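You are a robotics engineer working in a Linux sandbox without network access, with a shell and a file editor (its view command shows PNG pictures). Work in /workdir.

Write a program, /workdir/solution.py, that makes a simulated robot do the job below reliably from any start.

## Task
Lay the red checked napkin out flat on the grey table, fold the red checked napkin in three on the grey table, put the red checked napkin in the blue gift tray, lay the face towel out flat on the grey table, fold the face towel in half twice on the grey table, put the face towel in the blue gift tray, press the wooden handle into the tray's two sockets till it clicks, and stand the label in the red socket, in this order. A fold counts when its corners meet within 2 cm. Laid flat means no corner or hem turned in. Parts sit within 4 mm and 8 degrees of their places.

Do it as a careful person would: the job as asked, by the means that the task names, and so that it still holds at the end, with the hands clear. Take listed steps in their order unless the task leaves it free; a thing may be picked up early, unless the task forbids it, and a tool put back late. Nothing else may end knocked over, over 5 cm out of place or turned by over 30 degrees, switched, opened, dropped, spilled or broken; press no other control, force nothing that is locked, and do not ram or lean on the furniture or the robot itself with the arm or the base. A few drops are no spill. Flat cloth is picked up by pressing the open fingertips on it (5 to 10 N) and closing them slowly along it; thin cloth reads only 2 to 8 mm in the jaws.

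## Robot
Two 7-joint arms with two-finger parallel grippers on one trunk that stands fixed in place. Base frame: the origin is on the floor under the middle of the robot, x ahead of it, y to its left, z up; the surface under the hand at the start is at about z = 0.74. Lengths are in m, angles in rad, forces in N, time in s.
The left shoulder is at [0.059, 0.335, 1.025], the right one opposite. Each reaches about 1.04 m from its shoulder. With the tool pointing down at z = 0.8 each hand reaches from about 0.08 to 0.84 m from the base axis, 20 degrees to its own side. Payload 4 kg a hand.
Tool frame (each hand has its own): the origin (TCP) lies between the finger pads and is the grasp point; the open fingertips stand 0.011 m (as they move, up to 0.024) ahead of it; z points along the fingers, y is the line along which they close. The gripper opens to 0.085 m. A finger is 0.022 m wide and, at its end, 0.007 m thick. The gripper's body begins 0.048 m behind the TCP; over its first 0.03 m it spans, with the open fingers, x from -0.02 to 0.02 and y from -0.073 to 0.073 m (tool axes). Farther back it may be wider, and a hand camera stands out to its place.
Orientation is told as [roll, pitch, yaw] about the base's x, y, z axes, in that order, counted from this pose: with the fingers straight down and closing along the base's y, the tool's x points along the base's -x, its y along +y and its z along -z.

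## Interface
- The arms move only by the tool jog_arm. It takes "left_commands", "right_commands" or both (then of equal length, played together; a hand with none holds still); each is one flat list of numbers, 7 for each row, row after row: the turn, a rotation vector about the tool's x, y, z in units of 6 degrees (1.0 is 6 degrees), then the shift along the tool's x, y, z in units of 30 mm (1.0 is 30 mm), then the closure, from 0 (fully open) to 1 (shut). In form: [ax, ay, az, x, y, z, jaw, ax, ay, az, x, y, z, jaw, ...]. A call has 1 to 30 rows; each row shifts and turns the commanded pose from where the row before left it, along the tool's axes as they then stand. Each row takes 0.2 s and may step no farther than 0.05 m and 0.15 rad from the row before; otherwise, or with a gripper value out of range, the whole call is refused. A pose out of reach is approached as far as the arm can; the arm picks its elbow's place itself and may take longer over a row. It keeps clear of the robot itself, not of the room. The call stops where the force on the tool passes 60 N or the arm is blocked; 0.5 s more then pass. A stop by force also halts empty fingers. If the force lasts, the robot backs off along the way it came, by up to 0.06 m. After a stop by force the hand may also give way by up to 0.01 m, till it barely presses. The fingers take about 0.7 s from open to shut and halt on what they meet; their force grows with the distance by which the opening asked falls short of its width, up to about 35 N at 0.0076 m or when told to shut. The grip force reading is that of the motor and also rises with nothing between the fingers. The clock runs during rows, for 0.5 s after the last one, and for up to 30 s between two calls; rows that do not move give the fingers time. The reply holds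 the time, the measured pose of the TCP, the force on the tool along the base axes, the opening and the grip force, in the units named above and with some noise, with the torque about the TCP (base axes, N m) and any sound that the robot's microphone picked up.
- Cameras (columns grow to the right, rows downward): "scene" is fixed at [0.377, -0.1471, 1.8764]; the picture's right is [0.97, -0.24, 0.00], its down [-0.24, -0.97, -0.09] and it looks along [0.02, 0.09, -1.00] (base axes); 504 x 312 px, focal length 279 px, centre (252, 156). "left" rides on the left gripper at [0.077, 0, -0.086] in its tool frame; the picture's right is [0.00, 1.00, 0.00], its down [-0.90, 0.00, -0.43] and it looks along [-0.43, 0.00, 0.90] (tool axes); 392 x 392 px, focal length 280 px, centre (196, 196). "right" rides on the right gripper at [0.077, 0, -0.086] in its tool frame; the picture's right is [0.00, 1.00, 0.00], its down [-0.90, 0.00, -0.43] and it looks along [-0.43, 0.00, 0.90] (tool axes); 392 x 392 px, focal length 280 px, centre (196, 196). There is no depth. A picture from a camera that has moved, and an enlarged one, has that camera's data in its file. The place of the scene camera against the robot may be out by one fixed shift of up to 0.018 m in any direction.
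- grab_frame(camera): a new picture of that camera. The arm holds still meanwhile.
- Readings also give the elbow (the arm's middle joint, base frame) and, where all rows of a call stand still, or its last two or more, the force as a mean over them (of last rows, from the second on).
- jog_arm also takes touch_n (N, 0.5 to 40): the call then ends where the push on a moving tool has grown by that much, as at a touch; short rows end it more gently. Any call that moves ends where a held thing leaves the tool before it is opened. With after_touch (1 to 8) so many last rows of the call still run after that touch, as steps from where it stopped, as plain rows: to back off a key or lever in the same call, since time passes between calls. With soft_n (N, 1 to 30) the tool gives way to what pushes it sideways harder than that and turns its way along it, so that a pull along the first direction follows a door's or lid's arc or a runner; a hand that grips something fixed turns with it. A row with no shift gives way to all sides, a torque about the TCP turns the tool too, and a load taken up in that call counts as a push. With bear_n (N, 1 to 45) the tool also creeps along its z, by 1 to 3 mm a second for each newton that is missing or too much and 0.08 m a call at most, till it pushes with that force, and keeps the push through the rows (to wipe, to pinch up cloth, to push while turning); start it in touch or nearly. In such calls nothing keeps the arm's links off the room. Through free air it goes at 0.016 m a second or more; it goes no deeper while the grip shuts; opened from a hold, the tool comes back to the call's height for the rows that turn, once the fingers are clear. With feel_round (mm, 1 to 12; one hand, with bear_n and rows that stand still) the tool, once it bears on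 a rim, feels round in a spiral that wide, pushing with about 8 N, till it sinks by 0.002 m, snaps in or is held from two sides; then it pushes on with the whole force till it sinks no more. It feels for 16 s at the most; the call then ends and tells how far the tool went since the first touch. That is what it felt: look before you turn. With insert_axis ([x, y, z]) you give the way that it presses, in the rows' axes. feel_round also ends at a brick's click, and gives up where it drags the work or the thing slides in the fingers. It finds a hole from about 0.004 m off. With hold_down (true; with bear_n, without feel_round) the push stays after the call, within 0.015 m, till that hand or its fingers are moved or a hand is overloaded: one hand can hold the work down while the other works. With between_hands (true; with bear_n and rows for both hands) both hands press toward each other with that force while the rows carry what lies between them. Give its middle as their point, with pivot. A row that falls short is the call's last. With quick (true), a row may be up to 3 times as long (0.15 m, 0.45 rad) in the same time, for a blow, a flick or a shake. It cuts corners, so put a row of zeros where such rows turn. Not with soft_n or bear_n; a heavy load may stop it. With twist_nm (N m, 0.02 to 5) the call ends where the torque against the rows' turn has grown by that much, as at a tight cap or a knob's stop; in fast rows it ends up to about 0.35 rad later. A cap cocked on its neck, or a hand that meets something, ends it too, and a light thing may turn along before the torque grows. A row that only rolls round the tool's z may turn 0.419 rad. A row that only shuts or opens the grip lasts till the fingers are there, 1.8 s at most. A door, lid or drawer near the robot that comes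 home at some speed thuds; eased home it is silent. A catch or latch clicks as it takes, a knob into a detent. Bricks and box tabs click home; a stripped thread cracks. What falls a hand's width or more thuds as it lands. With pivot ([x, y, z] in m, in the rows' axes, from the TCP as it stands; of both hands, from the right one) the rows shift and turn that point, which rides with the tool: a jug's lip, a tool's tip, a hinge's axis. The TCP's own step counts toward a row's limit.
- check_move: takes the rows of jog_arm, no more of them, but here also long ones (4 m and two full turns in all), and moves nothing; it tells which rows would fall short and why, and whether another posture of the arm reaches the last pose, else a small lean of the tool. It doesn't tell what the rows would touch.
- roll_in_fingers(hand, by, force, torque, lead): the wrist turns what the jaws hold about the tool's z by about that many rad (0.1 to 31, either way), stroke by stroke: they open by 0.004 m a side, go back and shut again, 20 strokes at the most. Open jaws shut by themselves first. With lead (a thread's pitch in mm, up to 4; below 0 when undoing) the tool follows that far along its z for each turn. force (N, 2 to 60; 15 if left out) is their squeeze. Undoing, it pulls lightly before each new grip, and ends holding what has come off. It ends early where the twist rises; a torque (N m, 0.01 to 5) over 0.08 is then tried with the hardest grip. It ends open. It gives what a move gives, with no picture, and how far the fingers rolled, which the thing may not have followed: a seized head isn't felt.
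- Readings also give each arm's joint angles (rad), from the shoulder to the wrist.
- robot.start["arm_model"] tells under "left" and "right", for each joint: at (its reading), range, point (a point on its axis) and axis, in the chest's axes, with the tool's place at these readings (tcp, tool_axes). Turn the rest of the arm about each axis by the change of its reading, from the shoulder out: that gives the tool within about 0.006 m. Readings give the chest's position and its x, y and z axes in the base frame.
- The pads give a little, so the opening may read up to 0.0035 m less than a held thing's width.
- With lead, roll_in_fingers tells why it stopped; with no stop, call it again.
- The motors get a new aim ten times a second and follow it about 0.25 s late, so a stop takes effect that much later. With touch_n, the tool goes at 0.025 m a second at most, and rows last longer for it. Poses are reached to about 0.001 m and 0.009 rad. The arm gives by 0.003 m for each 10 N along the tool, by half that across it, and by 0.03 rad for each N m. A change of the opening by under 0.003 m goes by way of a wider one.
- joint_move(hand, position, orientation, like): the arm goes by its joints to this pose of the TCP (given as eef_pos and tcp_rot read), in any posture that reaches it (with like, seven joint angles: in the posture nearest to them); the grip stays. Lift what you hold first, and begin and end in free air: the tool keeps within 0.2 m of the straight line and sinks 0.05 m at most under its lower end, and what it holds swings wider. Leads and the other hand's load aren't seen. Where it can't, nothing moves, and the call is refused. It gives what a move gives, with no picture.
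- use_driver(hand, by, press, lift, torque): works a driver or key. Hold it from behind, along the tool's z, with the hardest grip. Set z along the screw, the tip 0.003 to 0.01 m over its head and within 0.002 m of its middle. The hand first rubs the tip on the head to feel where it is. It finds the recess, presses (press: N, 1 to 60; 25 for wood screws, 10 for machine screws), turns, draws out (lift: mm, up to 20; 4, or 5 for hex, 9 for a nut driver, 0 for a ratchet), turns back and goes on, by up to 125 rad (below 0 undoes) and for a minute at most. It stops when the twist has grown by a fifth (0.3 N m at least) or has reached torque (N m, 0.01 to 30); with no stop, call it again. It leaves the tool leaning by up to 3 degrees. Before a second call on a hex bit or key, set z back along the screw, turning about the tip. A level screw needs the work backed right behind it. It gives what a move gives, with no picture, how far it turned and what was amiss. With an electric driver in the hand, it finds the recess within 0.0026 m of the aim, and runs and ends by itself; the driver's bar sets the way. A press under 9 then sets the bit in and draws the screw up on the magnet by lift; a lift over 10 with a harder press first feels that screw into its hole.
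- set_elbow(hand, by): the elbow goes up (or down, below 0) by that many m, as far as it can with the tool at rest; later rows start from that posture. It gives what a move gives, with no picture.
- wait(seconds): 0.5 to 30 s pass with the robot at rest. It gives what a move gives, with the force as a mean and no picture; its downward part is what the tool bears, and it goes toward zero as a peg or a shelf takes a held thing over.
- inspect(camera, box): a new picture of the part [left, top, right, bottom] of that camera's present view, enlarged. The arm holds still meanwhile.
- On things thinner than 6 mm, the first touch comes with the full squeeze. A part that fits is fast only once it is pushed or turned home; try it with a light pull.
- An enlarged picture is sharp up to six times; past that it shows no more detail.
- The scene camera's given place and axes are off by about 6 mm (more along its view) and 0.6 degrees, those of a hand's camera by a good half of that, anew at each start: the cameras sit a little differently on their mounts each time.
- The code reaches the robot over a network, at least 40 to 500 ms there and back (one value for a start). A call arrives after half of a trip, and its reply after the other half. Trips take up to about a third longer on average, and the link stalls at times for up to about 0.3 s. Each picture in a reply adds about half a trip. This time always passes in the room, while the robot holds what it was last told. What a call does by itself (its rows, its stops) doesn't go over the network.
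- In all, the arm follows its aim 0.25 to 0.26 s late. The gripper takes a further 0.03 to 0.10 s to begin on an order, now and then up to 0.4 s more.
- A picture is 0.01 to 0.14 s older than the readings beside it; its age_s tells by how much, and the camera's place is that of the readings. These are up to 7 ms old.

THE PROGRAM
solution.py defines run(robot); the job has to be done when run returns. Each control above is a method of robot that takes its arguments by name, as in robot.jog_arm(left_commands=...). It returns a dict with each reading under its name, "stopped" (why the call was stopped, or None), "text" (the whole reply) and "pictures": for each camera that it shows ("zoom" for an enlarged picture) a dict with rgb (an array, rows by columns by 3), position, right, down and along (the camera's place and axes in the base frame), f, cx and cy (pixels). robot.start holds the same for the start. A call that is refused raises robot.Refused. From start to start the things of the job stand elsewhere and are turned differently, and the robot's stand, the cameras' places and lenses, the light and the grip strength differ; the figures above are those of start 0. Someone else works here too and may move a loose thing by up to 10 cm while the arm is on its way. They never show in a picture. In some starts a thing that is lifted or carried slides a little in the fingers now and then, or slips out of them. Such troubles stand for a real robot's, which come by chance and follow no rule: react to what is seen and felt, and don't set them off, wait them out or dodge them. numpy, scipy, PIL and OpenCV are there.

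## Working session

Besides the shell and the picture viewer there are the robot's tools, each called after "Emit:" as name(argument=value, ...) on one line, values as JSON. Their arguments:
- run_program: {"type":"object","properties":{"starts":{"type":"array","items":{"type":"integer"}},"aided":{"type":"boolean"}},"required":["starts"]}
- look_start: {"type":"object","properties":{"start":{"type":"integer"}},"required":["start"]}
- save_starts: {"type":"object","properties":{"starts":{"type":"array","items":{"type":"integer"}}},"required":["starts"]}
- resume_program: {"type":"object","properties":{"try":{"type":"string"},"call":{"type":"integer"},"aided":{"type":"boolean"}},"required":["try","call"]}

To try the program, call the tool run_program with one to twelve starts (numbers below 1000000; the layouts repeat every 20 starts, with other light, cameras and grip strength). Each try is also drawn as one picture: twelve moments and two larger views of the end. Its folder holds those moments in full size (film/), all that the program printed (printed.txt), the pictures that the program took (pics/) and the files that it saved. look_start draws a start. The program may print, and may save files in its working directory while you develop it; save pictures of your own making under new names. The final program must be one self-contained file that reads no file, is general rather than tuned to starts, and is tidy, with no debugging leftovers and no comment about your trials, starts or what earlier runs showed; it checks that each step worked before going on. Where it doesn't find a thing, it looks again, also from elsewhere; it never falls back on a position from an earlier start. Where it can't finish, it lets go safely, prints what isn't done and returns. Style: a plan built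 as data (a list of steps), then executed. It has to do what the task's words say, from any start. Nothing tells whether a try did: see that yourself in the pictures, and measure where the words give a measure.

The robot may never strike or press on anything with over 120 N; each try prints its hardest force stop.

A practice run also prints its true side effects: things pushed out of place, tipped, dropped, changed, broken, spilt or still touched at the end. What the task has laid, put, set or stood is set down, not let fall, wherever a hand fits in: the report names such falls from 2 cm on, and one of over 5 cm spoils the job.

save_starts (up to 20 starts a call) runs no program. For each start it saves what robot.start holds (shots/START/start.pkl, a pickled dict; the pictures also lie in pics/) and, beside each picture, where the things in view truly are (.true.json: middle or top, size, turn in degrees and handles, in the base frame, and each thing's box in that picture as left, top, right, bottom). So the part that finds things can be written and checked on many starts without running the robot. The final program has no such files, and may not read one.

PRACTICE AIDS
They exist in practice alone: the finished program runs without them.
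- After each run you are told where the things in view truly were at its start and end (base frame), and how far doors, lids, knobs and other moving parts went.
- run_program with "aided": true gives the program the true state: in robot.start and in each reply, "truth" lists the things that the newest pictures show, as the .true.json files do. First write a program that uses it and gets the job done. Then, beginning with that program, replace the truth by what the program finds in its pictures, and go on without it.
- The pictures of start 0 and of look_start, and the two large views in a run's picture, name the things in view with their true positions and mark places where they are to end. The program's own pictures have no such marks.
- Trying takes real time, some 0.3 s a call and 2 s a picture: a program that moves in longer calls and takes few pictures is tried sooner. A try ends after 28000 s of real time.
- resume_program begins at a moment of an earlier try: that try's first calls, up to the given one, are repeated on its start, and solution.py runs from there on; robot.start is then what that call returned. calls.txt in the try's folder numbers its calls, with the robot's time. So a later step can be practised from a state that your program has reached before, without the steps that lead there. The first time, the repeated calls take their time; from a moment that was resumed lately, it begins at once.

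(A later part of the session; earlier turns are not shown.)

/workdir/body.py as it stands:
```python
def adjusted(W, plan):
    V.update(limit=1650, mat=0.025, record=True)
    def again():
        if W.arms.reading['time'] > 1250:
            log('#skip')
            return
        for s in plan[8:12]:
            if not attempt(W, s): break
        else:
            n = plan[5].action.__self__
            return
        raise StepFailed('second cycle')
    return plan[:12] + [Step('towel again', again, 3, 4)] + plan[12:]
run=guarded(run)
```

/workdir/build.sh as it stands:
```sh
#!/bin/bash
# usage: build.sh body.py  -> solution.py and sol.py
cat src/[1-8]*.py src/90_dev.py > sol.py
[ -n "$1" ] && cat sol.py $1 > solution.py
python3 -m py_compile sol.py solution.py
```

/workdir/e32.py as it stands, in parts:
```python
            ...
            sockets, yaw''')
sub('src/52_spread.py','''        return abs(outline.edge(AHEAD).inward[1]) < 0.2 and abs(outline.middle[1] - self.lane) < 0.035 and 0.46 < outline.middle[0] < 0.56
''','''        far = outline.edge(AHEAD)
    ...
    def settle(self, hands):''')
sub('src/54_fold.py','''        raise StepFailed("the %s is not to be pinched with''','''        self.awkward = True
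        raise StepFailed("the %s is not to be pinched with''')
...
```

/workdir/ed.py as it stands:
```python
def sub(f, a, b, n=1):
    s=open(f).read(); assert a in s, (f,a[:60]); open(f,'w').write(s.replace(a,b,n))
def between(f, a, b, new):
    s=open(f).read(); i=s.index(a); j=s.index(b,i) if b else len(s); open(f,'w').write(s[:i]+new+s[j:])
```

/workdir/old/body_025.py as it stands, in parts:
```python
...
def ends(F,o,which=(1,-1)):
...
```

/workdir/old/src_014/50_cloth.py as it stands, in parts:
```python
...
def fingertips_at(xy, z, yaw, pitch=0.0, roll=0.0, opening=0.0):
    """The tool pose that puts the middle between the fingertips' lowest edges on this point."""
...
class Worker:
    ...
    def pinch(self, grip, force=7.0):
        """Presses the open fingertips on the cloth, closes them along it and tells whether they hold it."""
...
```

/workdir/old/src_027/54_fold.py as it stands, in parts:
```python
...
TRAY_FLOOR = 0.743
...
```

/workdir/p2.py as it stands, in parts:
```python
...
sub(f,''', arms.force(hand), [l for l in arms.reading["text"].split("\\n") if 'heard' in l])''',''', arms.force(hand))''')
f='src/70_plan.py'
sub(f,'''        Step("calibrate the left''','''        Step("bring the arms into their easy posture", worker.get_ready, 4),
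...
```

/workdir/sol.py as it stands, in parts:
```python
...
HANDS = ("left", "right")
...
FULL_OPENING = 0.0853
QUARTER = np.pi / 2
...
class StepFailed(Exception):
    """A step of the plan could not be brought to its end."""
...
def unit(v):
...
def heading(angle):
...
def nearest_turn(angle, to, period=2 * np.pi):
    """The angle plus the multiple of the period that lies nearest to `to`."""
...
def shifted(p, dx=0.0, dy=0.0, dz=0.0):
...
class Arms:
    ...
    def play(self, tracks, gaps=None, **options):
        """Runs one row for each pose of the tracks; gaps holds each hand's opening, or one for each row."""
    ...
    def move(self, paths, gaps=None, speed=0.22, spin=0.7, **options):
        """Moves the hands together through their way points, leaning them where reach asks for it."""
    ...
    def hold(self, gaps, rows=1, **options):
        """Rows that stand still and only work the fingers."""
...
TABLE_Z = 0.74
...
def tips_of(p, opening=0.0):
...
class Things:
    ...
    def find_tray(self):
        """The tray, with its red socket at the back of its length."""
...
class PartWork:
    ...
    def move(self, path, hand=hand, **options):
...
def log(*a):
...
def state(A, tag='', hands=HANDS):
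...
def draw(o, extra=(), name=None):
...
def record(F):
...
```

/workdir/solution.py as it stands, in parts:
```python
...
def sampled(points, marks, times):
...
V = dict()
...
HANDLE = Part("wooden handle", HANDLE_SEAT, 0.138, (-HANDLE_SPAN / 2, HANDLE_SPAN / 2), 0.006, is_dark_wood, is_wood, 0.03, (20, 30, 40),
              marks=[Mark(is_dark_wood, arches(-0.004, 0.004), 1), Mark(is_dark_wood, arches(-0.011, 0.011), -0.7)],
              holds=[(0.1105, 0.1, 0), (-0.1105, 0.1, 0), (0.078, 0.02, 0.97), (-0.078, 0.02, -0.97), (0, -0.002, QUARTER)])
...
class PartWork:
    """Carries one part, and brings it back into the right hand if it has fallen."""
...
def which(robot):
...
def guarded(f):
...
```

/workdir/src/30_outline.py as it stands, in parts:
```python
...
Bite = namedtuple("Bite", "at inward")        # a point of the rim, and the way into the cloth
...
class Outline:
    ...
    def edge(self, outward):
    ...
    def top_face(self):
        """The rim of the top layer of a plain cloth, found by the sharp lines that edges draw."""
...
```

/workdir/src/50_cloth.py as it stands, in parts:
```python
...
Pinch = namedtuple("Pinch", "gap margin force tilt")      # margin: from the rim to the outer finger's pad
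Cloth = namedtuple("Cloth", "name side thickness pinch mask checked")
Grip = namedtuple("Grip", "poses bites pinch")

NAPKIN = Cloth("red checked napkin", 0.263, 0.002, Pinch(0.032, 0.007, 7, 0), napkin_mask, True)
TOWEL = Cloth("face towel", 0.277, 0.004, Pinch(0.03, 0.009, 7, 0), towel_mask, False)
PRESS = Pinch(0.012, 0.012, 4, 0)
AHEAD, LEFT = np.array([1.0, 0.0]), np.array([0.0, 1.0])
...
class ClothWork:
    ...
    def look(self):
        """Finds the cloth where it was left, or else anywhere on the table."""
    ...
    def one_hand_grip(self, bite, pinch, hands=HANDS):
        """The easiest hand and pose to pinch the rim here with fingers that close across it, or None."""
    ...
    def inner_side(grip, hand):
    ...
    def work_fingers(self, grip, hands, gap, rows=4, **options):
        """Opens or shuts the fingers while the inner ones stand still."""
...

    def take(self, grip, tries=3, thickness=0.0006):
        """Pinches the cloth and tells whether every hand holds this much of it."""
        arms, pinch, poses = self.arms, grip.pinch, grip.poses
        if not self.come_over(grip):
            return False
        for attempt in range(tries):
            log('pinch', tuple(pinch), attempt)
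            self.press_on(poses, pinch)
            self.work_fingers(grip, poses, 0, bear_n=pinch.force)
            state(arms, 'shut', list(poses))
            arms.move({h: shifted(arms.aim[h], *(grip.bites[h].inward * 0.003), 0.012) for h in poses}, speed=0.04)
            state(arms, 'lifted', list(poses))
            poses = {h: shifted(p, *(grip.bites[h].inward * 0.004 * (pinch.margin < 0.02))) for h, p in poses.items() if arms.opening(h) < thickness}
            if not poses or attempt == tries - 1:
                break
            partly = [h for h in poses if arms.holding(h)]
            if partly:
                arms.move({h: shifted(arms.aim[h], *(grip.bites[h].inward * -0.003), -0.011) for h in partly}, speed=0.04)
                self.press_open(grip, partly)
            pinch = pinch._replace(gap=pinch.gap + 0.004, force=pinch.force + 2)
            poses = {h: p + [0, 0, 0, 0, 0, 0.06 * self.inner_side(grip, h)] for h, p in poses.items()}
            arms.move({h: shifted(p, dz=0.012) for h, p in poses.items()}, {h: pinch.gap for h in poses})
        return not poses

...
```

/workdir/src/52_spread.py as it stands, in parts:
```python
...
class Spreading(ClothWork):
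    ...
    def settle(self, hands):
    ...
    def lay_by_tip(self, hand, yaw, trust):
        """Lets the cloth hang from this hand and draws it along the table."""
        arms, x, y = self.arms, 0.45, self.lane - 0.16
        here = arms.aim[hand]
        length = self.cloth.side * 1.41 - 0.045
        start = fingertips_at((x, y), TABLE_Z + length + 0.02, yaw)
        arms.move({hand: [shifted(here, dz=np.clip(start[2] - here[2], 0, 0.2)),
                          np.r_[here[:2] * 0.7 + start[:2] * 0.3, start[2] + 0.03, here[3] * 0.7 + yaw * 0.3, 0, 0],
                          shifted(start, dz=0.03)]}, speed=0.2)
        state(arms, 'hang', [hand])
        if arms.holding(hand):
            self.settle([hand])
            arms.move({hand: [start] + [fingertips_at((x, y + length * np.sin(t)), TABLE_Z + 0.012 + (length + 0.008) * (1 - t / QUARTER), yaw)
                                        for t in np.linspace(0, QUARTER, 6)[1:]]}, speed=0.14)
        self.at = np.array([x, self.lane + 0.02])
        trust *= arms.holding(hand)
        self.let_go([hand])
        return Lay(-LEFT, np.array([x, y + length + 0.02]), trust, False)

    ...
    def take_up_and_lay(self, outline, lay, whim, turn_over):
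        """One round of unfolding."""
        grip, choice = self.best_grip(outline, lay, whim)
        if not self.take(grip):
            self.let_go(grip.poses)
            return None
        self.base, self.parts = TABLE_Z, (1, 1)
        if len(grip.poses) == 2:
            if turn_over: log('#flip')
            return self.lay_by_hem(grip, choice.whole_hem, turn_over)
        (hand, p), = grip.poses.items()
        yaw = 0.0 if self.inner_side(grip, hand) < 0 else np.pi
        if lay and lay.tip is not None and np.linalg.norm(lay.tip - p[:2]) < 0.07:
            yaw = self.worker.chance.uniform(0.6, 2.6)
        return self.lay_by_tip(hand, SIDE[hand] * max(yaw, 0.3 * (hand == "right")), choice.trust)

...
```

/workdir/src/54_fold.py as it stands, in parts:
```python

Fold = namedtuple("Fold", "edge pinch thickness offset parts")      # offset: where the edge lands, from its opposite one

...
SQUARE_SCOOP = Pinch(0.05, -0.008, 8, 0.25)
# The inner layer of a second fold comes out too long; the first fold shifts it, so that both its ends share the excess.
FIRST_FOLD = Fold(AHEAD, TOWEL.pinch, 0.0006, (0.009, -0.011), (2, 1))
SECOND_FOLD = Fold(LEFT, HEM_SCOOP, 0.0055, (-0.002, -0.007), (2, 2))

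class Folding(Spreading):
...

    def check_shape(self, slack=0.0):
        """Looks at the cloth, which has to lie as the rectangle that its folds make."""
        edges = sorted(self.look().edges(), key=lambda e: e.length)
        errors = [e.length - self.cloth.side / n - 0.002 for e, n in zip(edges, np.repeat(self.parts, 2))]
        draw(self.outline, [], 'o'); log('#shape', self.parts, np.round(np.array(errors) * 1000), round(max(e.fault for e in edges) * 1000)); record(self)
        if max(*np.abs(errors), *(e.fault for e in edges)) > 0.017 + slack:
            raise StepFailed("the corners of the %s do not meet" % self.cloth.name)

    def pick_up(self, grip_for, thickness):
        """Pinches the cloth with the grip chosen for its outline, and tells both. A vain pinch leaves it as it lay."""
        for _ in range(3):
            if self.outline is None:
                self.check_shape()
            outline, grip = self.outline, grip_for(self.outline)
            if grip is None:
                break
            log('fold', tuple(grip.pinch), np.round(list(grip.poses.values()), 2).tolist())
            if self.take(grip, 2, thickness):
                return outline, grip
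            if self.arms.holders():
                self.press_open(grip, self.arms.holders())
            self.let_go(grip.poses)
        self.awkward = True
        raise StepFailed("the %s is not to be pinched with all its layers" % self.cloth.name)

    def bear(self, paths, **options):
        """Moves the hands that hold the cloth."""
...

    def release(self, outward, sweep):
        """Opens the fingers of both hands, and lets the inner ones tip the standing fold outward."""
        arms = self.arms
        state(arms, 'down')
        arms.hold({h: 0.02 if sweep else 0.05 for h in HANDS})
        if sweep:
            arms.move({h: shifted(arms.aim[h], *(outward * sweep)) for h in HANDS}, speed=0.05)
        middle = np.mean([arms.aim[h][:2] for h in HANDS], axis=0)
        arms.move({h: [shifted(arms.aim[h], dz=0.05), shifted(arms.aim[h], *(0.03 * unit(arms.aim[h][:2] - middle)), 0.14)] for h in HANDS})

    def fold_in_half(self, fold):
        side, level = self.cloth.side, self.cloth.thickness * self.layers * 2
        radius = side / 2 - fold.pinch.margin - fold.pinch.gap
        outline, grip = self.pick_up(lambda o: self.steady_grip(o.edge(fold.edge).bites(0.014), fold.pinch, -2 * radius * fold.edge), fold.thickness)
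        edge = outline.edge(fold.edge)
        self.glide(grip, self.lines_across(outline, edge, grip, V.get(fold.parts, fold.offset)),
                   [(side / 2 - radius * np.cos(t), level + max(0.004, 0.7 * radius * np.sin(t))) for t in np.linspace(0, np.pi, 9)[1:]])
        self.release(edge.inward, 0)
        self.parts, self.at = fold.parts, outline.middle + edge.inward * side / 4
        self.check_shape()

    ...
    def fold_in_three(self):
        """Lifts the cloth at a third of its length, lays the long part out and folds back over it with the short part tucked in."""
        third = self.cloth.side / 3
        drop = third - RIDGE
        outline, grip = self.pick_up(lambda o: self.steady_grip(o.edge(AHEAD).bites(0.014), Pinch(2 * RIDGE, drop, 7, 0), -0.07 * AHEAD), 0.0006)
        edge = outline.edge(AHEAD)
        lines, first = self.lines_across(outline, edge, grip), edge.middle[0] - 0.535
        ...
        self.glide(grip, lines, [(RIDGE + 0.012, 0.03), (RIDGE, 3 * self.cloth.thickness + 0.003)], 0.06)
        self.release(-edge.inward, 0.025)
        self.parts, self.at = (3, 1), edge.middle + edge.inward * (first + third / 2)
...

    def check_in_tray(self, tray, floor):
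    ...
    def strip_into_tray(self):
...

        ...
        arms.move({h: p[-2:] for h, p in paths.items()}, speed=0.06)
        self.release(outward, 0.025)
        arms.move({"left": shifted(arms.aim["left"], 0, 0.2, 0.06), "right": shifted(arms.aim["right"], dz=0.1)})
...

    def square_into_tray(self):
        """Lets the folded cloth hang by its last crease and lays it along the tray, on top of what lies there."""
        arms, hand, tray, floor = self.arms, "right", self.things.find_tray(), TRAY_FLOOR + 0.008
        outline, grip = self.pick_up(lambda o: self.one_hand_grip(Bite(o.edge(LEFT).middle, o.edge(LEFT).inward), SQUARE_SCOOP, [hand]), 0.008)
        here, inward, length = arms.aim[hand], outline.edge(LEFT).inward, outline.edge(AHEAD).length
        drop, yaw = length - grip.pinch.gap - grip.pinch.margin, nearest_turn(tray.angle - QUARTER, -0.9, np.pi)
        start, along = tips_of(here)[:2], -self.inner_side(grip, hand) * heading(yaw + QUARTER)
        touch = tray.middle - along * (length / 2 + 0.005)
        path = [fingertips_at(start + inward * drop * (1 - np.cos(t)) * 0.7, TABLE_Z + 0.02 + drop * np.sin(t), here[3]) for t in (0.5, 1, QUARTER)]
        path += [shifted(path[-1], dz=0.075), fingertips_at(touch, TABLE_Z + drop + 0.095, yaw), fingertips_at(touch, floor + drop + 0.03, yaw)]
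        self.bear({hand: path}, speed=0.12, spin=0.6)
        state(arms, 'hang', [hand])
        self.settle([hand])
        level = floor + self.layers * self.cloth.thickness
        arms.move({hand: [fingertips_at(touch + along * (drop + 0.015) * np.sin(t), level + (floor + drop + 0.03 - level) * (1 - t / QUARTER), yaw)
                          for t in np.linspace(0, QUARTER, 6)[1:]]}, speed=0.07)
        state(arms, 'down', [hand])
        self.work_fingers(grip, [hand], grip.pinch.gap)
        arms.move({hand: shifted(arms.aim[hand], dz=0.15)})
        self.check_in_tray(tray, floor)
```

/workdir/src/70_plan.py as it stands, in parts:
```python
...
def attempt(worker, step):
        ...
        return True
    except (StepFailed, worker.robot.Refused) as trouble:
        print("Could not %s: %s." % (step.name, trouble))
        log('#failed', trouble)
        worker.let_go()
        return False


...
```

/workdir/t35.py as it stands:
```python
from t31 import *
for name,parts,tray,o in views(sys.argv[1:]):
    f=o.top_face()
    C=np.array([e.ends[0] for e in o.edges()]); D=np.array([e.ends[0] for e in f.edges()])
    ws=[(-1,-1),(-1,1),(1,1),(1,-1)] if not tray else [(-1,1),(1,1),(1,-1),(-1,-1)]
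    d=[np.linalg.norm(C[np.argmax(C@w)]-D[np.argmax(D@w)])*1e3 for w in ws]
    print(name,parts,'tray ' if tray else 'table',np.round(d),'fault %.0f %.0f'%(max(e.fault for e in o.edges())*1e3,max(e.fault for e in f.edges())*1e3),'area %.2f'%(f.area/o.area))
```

```bash
cd /workdir; python3 - <<'E'
from ed import *
f='src/50_cloth.py'
sub(f,'"name side thickness pinch mask checked")','"name side thickness pinch wad mask checked")      # wad: the least that a sound pinch reads')
sub(f,'Pinch(0.032, 0.007, 7, 0), napkin_mask','Pinch(0.032, 0.007, 7, 0), 0.0012, napkin_mask')
sub(f,'Pinch(0.03, 0.009, 7, 0), towel_mask','Pinch(0.03, 0.009, 7, 0), 0.003, towel_mask')
sub(f,'def take(self, grip, tries=3, thickness=0.0006):','def take(self, grip, tries, thickness):')
f='src/52_spread.py'
sub(f,'        if not self.take(grip):','        if not self.take(grip, 3, self.cloth.wad) and not all(map(self.arms.holding, grip.poses)):')
between(f,"        arms.move({hand: [shifted(here, dz=np.clip(start[2]","        state(arms, 'hang', [hand])",
'''        if here[1] < y:                       # out of the tray, it has to hang clear of the rim first
            path = [np.r_[here[:2], start[2] + 0.08, here[3], 0, 0], shifted(start, dz=0.08)]
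        else:
            path = [shifted(here, dz=np.clip(start[2] - here[2], 0, 0.2)),
                    np.r_[here[:2] * 0.7 + start[:2] * 0.3, start[2] + 0.03, here[3] * 0.7 + yaw * 0.3, 0, 0]]
        arms.move({hand: path + [shifted(start, dz=0.03)]}, speed=0.2)
''')
f='src/54_fold.py'
sub(f,'"edge pinch thickness offset parts")','"edge pinch thickness offset sweep parts")')
sub(f,'Fold(AHEAD, TOWEL.pinch, 0.0006, (0.009, -0.011), (2, 1))','Fold(AHEAD, TOWEL.pinch, TOWEL.wad, (0.009, -0.011), 0.025, (2, 1))')
sub(f,'(-0.002, -0.007), (2, 2))','(-0.002, -0.007), 0.0, (2, 2))')
sub(f,'-0.07 * AHEAD), 0.0006)','-0.07 * AHEAD), self.cloth.wad)')
between(f,'    def check_shape(self','    def pick_up',
'''    misfolds = 0                              # seen so far

    def check_shape(self, slack=0.0):
        """Looks at the cloth, which has to lie as the rectangle that its folds make, with its top layer reaching into the corners."""
        edges, leeway = sorted(self.look().edges(), key=lambda e: e.length), min(0.0165 + 0.001 * self.misfolds, 0.0195)
        errors = [e.length - self.cloth.side / n - 0.002 for e, n in zip(edges, np.repeat(self.parts, 2))]
        draw(self.outline, [], 'o'); log('#shape', self.parts, np.round(np.array(errors) * 1000), round(max(e.fault for e in edges) * 1000)); record(self)
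        if max(*np.abs(errors), *(e.fault for e in edges)) > 0.017 + slack:
            raise StepFailed("the corners of the %s do not meet" % self.cloth.name)
        if self.layers > 1 and not self.cloth.checked:
            face = self.outline.top_face().edges()
            short = max(min(np.linalg.norm(e.ends[0] - f.ends[0]) for f in face) for e in edges)
            log('#face', round(short * 1000), round(max(f.fault for f in face) * 1000))
            if max(short, *(f.fault for f in face)) > leeway:
                self.misfolds += 1
                raise StepFailed("the top layer of the %s falls short" % self.cloth.name)

''')
between(f,'    def release(self','    def fold_in_half',
'''    def release(self, outward, sweep, gap=0.05):
        """Opens both hands this far, while the inner fingers tip the standing fold outward; then they rise, and open so that nothing clings."""
        arms = self.arms
        state(arms, 'down')
        arms.hold({h: 0.02 if sweep else gap for h in HANDS})
        if sweep:
            gaps = np.linspace(0.02, gap, 5)[1:]
            ways = np.linspace(0, sweep + (gap - 0.02) / 2, 5)[1:]
            arms.play({h: [shifted(arms.aim[h], *(outward * way)) for way in ways] for h in HANDS}, {h: gaps for h in HANDS})
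        if gap < 0.05:
            arms.move({h: shifted(arms.aim[h], dz=0.012) for h in HANDS})
            arms.move({h: shifted(arms.aim[h], *(outward * (gap - 0.05) / 2), 0.004) for h in HANDS}, {h: 0.05 for h in HANDS}, speed=0.03)
        arms.move({h: shifted(arms.aim[h], dz=0.05) for h in HANDS})
        arms.hold({h: FULL_OPENING for h in HANDS})
        middle = np.mean([arms.aim[h][:2] for h in HANDS], axis=0)
        arms.move({h: shifted(arms.aim[h], *(0.03 * unit(arms.aim[h][:2] - middle)), 0.09) for h in HANDS})

''')
sub(f,'V.get(fold.parts, fold.offset)','fold.offset')
sub(f,'self.release(edge.inward, 0)','self.release(edge.inward, fold.sweep)')
sub(f,'self.release(-edge.inward, 0.025)','self.release(-edge.inward, 0.025, 0.02)')
sub(f,'self.release(outward, 0.025)','self.release(outward, 0.025, 0.02)')
between(f,'    def square_into_tray(self):',None,
'''    def square_into_tray(self):
        """Lets the folded cloth hang by its last crease and lays it along the tray, on top of what lies there.

        Scooping the crease up draws the top layer back; a backward lean of the hand lets it slide forward again."""
        arms, hand, tray, floor = self.arms, "right", self.things.find_tray(), TRAY_FLOOR + 0.008
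        outline, grip = self.pick_up(lambda o: self.one_hand_grip(Bite(o.edge(LEFT).middle, o.edge(LEFT).inward), SQUARE_SCOOP, [hand]), 0.008)
        here, inward, length = arms.aim[hand], outline.edge(LEFT).inward, outline.edge(AHEAD).length
        drop, yaw = length - grip.pinch.gap - grip.pinch.margin, nearest_turn(tray.angle - QUARTER, -0.9, np.pi)
        side = self.inner_side(grip, hand)
        start, along, lean = tips_of(here)[:2], -side * heading(yaw + QUARTER), -side * 0.6
        touch, level, high = tray.middle - along * (length / 2 + 0.02), floor + self.layers * self.cloth.thickness, floor + drop + 0.03
        path = [fingertips_at(start + inward * drop * (1 - np.cos(t)) * 0.7, TABLE_Z + 0.02 + drop * np.sin(t), here[3]) for t in (0.5, 1, QUARTER)]
        path += [shifted(path[-1], dz=0.075), fingertips_at(touch, TABLE_Z + drop + 0.095, yaw), fingertips_at(touch, high, yaw, 0, lean)]
        self.bear({hand: path}, speed=0.12, spin=0.6)
        state(arms, 'hang', [hand])
        self.settle([hand])
        arms.move({hand: [fingertips_at(touch + along * (drop + 0.03) * np.sin(t * QUARTER), high + (level - high) * t, yaw, 0, lean * (1 - t * t))
                          for t in np.linspace(0, 1, 6)[1:]]}, speed=0.07)
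        state(arms, 'down', [hand])
        self.work_fingers(grip, [hand], grip.pinch.gap)
        arms.move({hand: shifted(arms.aim[hand], dz=0.15)})
        self.check_in_tray(tray, floor)
''')
E
grep -n "take(" src/*.py; cat src/30_outline.py | sed -n 1,186p
```

```text
src/50_cloth.py:155:    def take(self, grip, tries, thickness):
src/52_spread.py:169:        if not self.take(grip, 3, self.cloth.wad) and not all(map(self.arms.holding, grip.poses)):
src/54_fold.py:43:            if self.take(grip, 2, thickness):
src/60_fitting.py:38:    def take(self):
src/60_fitting.py:137:            self.take()


# ------------------------------------------------------------ cloth outlines

Bite = namedtuple("Bite", "at inward")        # a point of the rim, and the way into the cloth
FLAT_WITHIN = 0.0085                          # how far the rim of a flat cloth may stray from a square


def grown(mask, radius):
    return cv2.distanceTransform((~mask).astype(np.uint8), cv2.DIST_L2, 5) * CELL <= radius


def closed(mask, radius):
    return ~grown(~grown(mask, radius), radius)


def opened(mask, radius):
    return grown(~grown(~mask, radius), radius)


def largest(mask, weight=None):
    """The connected patch that holds the most of `weight`."""
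    count, labels = cv2.connectedComponents(mask.astype(np.uint8))
    sums = np.bincount(labels[mask if weight is None else mask & weight], minlength=max(count, 2))
    return labels == 1 + np.argmax(sums[1:])


def mat_colours(m):
    green = (m.red < -0.07) & (m.yellow > 0.04)
    blue = (m.red < -0.12) & (m.yellow < -0.15)
    return opened(green & m.seen, 0.002), opened(blue & m.seen, 0.002)


def brighter_than_table(m, away):
    """How much lighter each cell is than the bare table round about it; `away` are the cells that may be table."""
    bare = (away & m.seen & (np.abs(m.red) < 0.04) & (np.abs(m.yellow) < 0.04)).astype(np.float32)
    return m.light - cv2.blur(m.light * bare, (61, 61)) / (cv2.blur(bare, (61, 61)) + 1e-4)


def napkin_mask(m):
    red = opened(m.seen & (m.red > 0.16) & (m.yellow < np.minimum(0.26, m.red * 0.8)) & (m.yellow > -0.1) & (m.light > -1.6), 0.0015)
    body = largest(closed(red, 0.009))
    green, blue = mat_colours(m)
    bright = np.clip(brighter_than_table(m, ~grown(body, 0.008)), 0, 0.3)
    cream = (m.red + m.yellow + 0.4 * bright > 0.105) & (m.yellow < m.red + 0.4 * bright - 0.01) & (m.yellow < 0.26)
    cream &= grown(body, 0.017) & ~grown(green | blue, 0.012) & m.seen & (m.yellow > 0)
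    cloth = ndimage.binary_fill_holes(largest(opened(closed(body | cream, 0.002), 0.002), body))
    return largest(cloth & grown(opened(cloth, 0.0055) | body, 0.002), body)


def towel_mask(m):
    yellow = m.seen & (m.yellow > 0.42) & (m.red > -0.02) & (m.light > -1.6)
    body = largest(opened(yellow & (m.red < 0.38 * m.yellow), 0.009))
    return ndimage.binary_fill_holes(largest(opened(grown(body, 0.006) & yellow, 0.0015), body))


class Corner:
    """A point of an outline, with the straight stretches that leave it."""

    def __init__(self, ring, index):
        self.ways, self.runs = [], []
        middles = []
        for step in (1, -1):
            side = np.roll(ring, -index, axis=0)[::step] if step > 0 else np.roll(ring[::-1], index + 1, axis=0)
            run = straight_run(side[:len(ring) // 2])
            near = side[4:max(min(run, 40), 14)]
            way = np.linalg.svd(near - near.mean(0))[2][0]
            self.ways.append(way * np.sign(way @ (near[-1] - side[0])))
            self.runs.append(side[:run + 1].copy())
            middles.append(near.mean(0))
        self.angle = float(np.arccos(np.clip(self.ways[0] @ self.ways[1], -1, 1)))
        self.inward = unit(left_of(self.ways[0]) - left_of(self.ways[1]) + self.ways[0] + self.ways[1])
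        self.at = ring[index]
        along = np.linalg.lstsq(np.column_stack([self.ways[0], -self.ways[1]]), middles[1] - middles[0], rcond=None)[0]
        crossing = middles[0] + along[0] * self.ways[0]
        self.blunt = float(np.linalg.norm(crossing - self.at))
        if self.blunt < 0.006:
            self.at = crossing
        self.lengths = [float(np.linalg.norm(run[-1] - self.at)) for run in self.runs]
        self.squareness = float(np.exp(-((self.angle - QUARTER) / 0.33) ** 2 - (self.blunt / 0.009) ** 2)
                                * min(1.0, min(self.lengths) / 0.04))


def straight_run(points):
    """How many of these points follow the first one in a nearly straight line."""
    best = 10
    for end in range(12, len(points), 2):
        chord = points[end] - points[0]
        off = np.abs((points[:end] - points[0]) @ left_of(unit(chord))).max()
        if off < 0.003 + 0.028 * np.linalg.norm(chord):
            best = end
        elif off > 0.016:
            break
    reach = (points[:best + 1] - points[0]) @ unit(points[max(best - 12, 6)] - points[0])
    bends = np.diff(reach[::3]) < 0.0018
    late = np.flatnonzero(bends[-5:])
    return best if not len(late) or best < 20 else 3 * (len(bends) - 5 + late[0])


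class Outline:
    """The rim of a cloth seen from above: a ring of points one millimetre apart, running anticlockwise."""

    def __init__(self, m, mask):
        self.map, self.mask = m, mask
        self.area = mask.sum() * CELL ** 2
        contour = max(cv2.findContours(mask.astype(np.uint8), cv2.RETR_EXTERNAL, cv2.CHAIN_APPROX_NONE)[0], key=len)
        ring = ndimage.gaussian_filter1d(m.place(contour[:, 0, ::-1]), 1.2, axis=0, mode="wrap")
        if np.sum(ring[:, 0] * np.roll(ring[:, 1], -1) - ring[:, 1] * np.roll(ring[:, 0], -1)) < 0:
            ring = ring[::-1]
        loop = np.vstack([ring, ring[:1]])
        arc = np.r_[0, np.cumsum(np.linalg.norm(np.diff(loop, axis=0), axis=1))]
        self.ring = np.column_stack([np.interp(np.arange(0, arc[-1], 0.001), arc, c) for c in loop.T])
        self.middle = m.place(np.argwhere(mask).mean(0))
        self.whole = not (grown(mask, 0.004) & ~m.seen).any() and not (mask[[0, -1]].any() or mask[:, [0, -1]].any())
        turn = (self.turning(9) + self.turning(20)) / 2
        peaks = np.flatnonzero((turn == ndimage.maximum_filter1d(turn, 31, mode="wrap")) & (turn > 0.6))
        self.corners = [Corner(self.ring, i) for i in peaks]

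    def along_checks(self, start, way, length, inward):
        """From 0 to 1: how well the check pattern beside this stretch of the rim runs along with it."""
        along, across = np.meshgrid(np.arange(0.004, length - 0.003, 0.001), np.arange(0.003, 0.024, 0.001))
        cells = self.map.cell(start + along[..., None] * way + across[..., None] * inward)
        red = ndimage.gaussian_filter(ndimage.map_coordinates(self.map.red, np.moveaxis(cells, -1, 0), order=1), 0.5)
        slope = np.gradient(red, axis=1) + 1j * np.gradient(red, axis=0)
        fit = (np.abs(slope) ** 2 * np.cos(4 * np.angle(slope))).sum() / ((np.abs(slope) ** 2).sum() + 1e-9)
        return float(np.clip((fit - 0.08) / 0.25, 0.05, 1))

    def turning(self, span):
        back, on = self.ring - np.roll(self.ring, span, axis=0), np.roll(self.ring, -span, axis=0) - self.ring
        return np.arctan2(back[:, 0] * on[:, 1] - back[:, 1] * on[:, 0], (back * on).sum(1))

    def edges(self):
        """The four sides of the rectangle that fits the outline best, anticlockwise."""
        box = cv2.boxPoints(cv2.minAreaRect((self.ring * 1000).astype(np.float32))).astype(float) / 1000
        if left_of(box[1] - box[0]) @ (box[2] - box[1]) < 0:
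            box = box[::-1]
        lines = []
        for a, b in zip(box, np.roll(box, -1, axis=0)):
            way, length = unit(b - a), np.linalg.norm(b - a)
            along = np.linspace(0.12, 0.88, 40) * length
            beside = np.abs((self.ring - a) @ way - along[:, None]) < 0.0015
            depth = np.where(beside, (self.ring - a) @ left_of(way), 0.3).min(1)
            slope, offset = 0.0, np.median(depth)
            for reach in (0.012, 0.006, 0.003):
                fits = np.abs(depth - offset - slope * along) < reach
                if fits.sum() > 12:
                    slope = np.clip(np.polyfit(along[fits], depth[fits], 1)[0], -0.3, 0.3)
                    offset = np.mean(depth[fits] - slope * along[fits])
            lines.append((a + offset * left_of(way), unit(way + slope * left_of(way))))
        corners = [p + u * np.linalg.solve(np.column_stack([u, -v]), q - p)[0] for (p, u), (q, v) in zip(lines, lines[-1:] + lines)]
        return [Edge(a, b, self.ring) for a, b in zip(corners, corners[1:] + corners)]

    def edge(self, outward):
        return min(self.edges(), key=lambda e: e.inward @ outward)

    def covers(self, points):
        return ndimage.map_coordinates(self.mask, self.map.cell(points).T, order=0).all()

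    def top_face(self):
        """The rim of the top layer of a plain cloth, found by the sharp lines that edges draw."""
        light = np.log(self.map.rgb[..., :2].sum(-1) + 8)
        lines = np.abs(ndimage.gaussian_filter(light, 0.8) - ndimage.gaussian_filter(light, 2.5)) > 0.04
        return Outline(self.map, ndimage.binary_fill_holes(grown(largest(opened(self.mask & ~grown(lines, 0.001), 0.004)), 0.004)))

    def tucks(self):
        """Where a corner or a stretch of hem is turned in: the place where it should lie, and the nearest point of the rim."""
        edges = self.edges()
        places = [e.ends[0] for e in edges] + [e.worst for e in edges if np.linalg.norm(e.worst - e.middle) < 0.35 * e.length]
        pairs = [(p, self.ring[np.linalg.norm(self.ring - p, axis=1).argmin()]) for p in places]
        return [(a, b) for a, b in pairs if FLAT_WITHIN <= np.linalg.norm(b - a) < 0.05 and (b - a) @ (self.middle - a) > 0]


class Edge:
    """A side of a cloth that lies as a rectangle; `fault` tells how far the rim strays from it."""

    def __init__(self, a, b, ring):
        self.ends, self.middle = (a, b), (a + b) / 2
        self.length, self.way = float(np.linalg.norm(b - a)), unit(b - a)
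        self.inward = left_of(self.way)
        points = np.linspace(a, b, 60)
        misses = np.linalg.norm(points[:, None] - ring, axis=-1).min(1)
        self.fault, self.worst = float(misses.max()), points[misses.argmax()]

    def bites(self, insets):
        first, last = np.broadcast_to(insets, 2)
        return [Bite(self.ends[0] + self.way * first, self.inward), Bite(self.ends[1] - self.way * last, self.inward)]
```

```bash
cd /workdir; python3 - <<'E'
from ed import *
f='src/30_outline.py'
sub(f,"        lines = np.abs(ndimage.gaussian_filter(light, 0.8) - ndimage.gaussian_filter(light, 2.5)) > 0.04\n",
"        sharp = np.abs(ndimage.gaussian_filter(light, 0.8) - ndimage.gaussian_filter(light, 2.5))\n        lines = sharp > max(0.04, 6 * np.median(sharp[self.mask]))\n")
sub('src/70_plan.py',"except (StepFailed, worker.robot.Refused) as trouble:","except (StepFailed, worker.robot.Refused, ValueError, cv2.error) as trouble:")
sub('src/70_plan.py',"        log('#failed', trouble)\n","        log('#failed', trouble, *([] if isinstance(trouble, StepFailed) else [__import__('traceback').format_exc()]))\n")
E
cat body_mock.py; sed -n 1,200p mock.py | head -90; ./build.sh body_mock.py; FLAT=1 python3 mock.py 0 runs/017_start0/v006.pkl | tail -30; N=1 FLAT=1 python3 mock.py 0 runs/017_start11/v018.pkl | tail -20; python3 t35.py 030 | grep tray | head -4
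```

```text
def adjusted(W, plan):
    V.update(limit=2000, mat=0.025, record=True)
    T=plan[3].action.__self__; W.lane=-0.125
    T.tray=Block((0.5,-0.415),0,*TRAY_SIZE); T.find_tray=lambda: T.tray
    Folding.check_shape0=Folding.check_shape
    def cs(self,slack=0):
        try: self.check_shape0(slack)
        except StepFailed as e: print(e)
    Folding.check_shape=cs
    import os
    return [s._replace(tries=1) for s in (plan[5:8] if os.environ.get('N') else plan[8:12])]+plan[-1:]
"""Dry run: replays kinematics only, with stored pictures, to catch coding errors."""
import sys,pickle,numpy as np,os,glob,runpy,json
from scipy.spatial.transform import Rotation as R
class Refused(Exception): pass
D=np.diag([-1.,1,-1])
class Mock:
    Refused=Refused
    def __init__(s,k,views):
        s.start=pickle.load(open(f'/workdir/shots/{k}/start.pkl','rb')); s.r={a:b for a,b in s.start.items() if a!='pictures'}
        T=json.load(open(glob.glob(f'/workdir/shots/{k}/pics/*scene.true.json')[0])); s.start['truth']=s.r['truth']=T
        s.views=views; s.n=0; s.k=0
    def rep(s,**k): return dict(s.r,stopped=None,text='',pictures={},**k)
    def jog_arm(s,**k):
        for h in ('left','right'):
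            if h+'_commands' not in k: continue
            rows=np.reshape(k[h+'_commands'],(-1,7)); assert 0<len(rows)<=30
            p=np.array(s.r[h+'_eef_pos']); M=R.from_euler('xyz',s.r[h+'_tcp_rot']).as_matrix()@D; q=3 if k.get('quick') else 1
            for r in rows:
                assert np.linalg.norm(r[3:6])*.03<=.05*q and np.linalg.norm(r[:3])*.10472<=.15*q and 0<=r[6]<=1,(h,r)
                p=p+M@r[3:6]*.03; M=M@R.from_rotvec(r[:3]*.10472).as_matrix()
            s.r[h+'_eef_pos']=p.tolist(); s.r[h+'_tcp_rot']=R.from_matrix(M@D).as_euler('xyz').tolist(); s.r[h+'_opening']=max(0.009,0.0853*(1-r[6]))
        return s.rep()
    def joint_move(s,hand,position,orientation,like): s.r[hand+'_eef_pos']=position; s.r[hand+'_tcp_rot']=orientation; return s.rep()
    def wait(s,**k): return s.rep()
    def grab_frame(s,camera):
        r=s.rep()
        if camera=='scene': r['pictures']={'scene':s.start['pictures']['scene']}; return r
        s.k+=1; r['pictures']={camera:s.pic()}; return r
    def pic(s):
        v=pickle.load(open(s.views[s.k%len(s.views)],'rb'))[0]
        return dict(rgb=v['rgb'],position=v['eye'],right=v['axes'][:,0],down=v['axes'][:,1],along=v['axes'][:,2],f=v['f'],cx=v['centre'][0]+.5,cy=v['centre'][1]+.5)
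    def inspect(s,camera,box):
        r=s.rep(); r['pictures']={'zoom':s.pic()}; return r
views=[os.path.abspath(f) for f in sys.argv[2:]]
os.makedirs('/tmp/mock',exist_ok=True); os.chdir('/tmp/mock'); [os.remove(f) for f in glob.glob('*')]
G={'__name__':'sol'}; exec(compile(open('/workdir/solution.py').read(),'solution.py','exec'),G)
if os.environ.get('FLAT'): G['Spreading'].is_flat=G['Spreading'].is_in_lane=lambda s,o,*a:True
G['run'](Mock(int(sys.argv[1]),views))
the corners of the face towel do not meet
the corners of the face towel do not meet
the corners of the face towel do not meet
Could not put the face towel in the tray: the face towel hangs over the tray's rim.
Not done: put the face towel in the tray.
the corners of the red checked napkin do not meet
the corners of the red checked napkin do not meet
Could not put the red checked napkin in the tray: the red checked napkin hangs over the tray's rim.
Not done: put the red checked napkin in the tray.
030/140/104 (2, 2) tray  [13.  0.  1.  5.] fault 10 6 area 0.93
030/140/125 (2, 2) tray  [12.  3.  1.  3.] fault 6 9 area 0.95
030/142/120 (2, 2) tray  [9. 0. 2. 8.] fault 7 8 area 0.95
030/142/141 (2, 2) tray  [4. 1. 1. 1.] fault 5 11 area 1.00
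```

```bash
cd /workdir; cat > body_a.py <<'E'
import sys
DROPS={15:[('H','feel_in',0.98),('L','feel_in',0.72)],18:[('H','feel_in',0.65),('L','feel_in',0.85)],19:[('L','feel_in',0.62)],9:[('H','feel_in',0.85),('L','feel_in',0.78)]}
def adjusted(W, plan):
    V.update(limit=2400, mat=0.025, record=True)
    pend=list(DROPS.get(which(W.robot),[])); move=PartWork.move
    def dropping(self,path,hand='right',**o):
        name=sys._getframe(1).f_code.co_name
        if pend and pend[0][:2]==('H' if self.part is HANDLE else 'L',name) and o.get('speed')==0.12:
            P=np.vstack([self.arms.aim[hand],np.atleast_2d(path)]); s=np.r_[0,np.cumsum(np.linalg.norm(np.diff(P[:,:3],axis=0),axis=1)+1e-6)]
            t=pend.pop(0)[2]*s[-1]; path=sampled(P,s,np.r_[s[1:][s[1:]<t],t])
            self.arms.move({hand:path},**o); self.arms.hold({hand:0.03},2); self.arms.hold({hand:0},2); log('#drop',path[-1])
            path=path[-1]
        return move(self,path,hand,**o)
    PartWork.move=dropping
    return plan
run=guarded(run)
E
./build.sh body_a.py; python3 -m pyflakes solution.py 2>/dev/null | head; rm -rf old/src_032; cp -r src old/src_032
```

```text
(no output)
```

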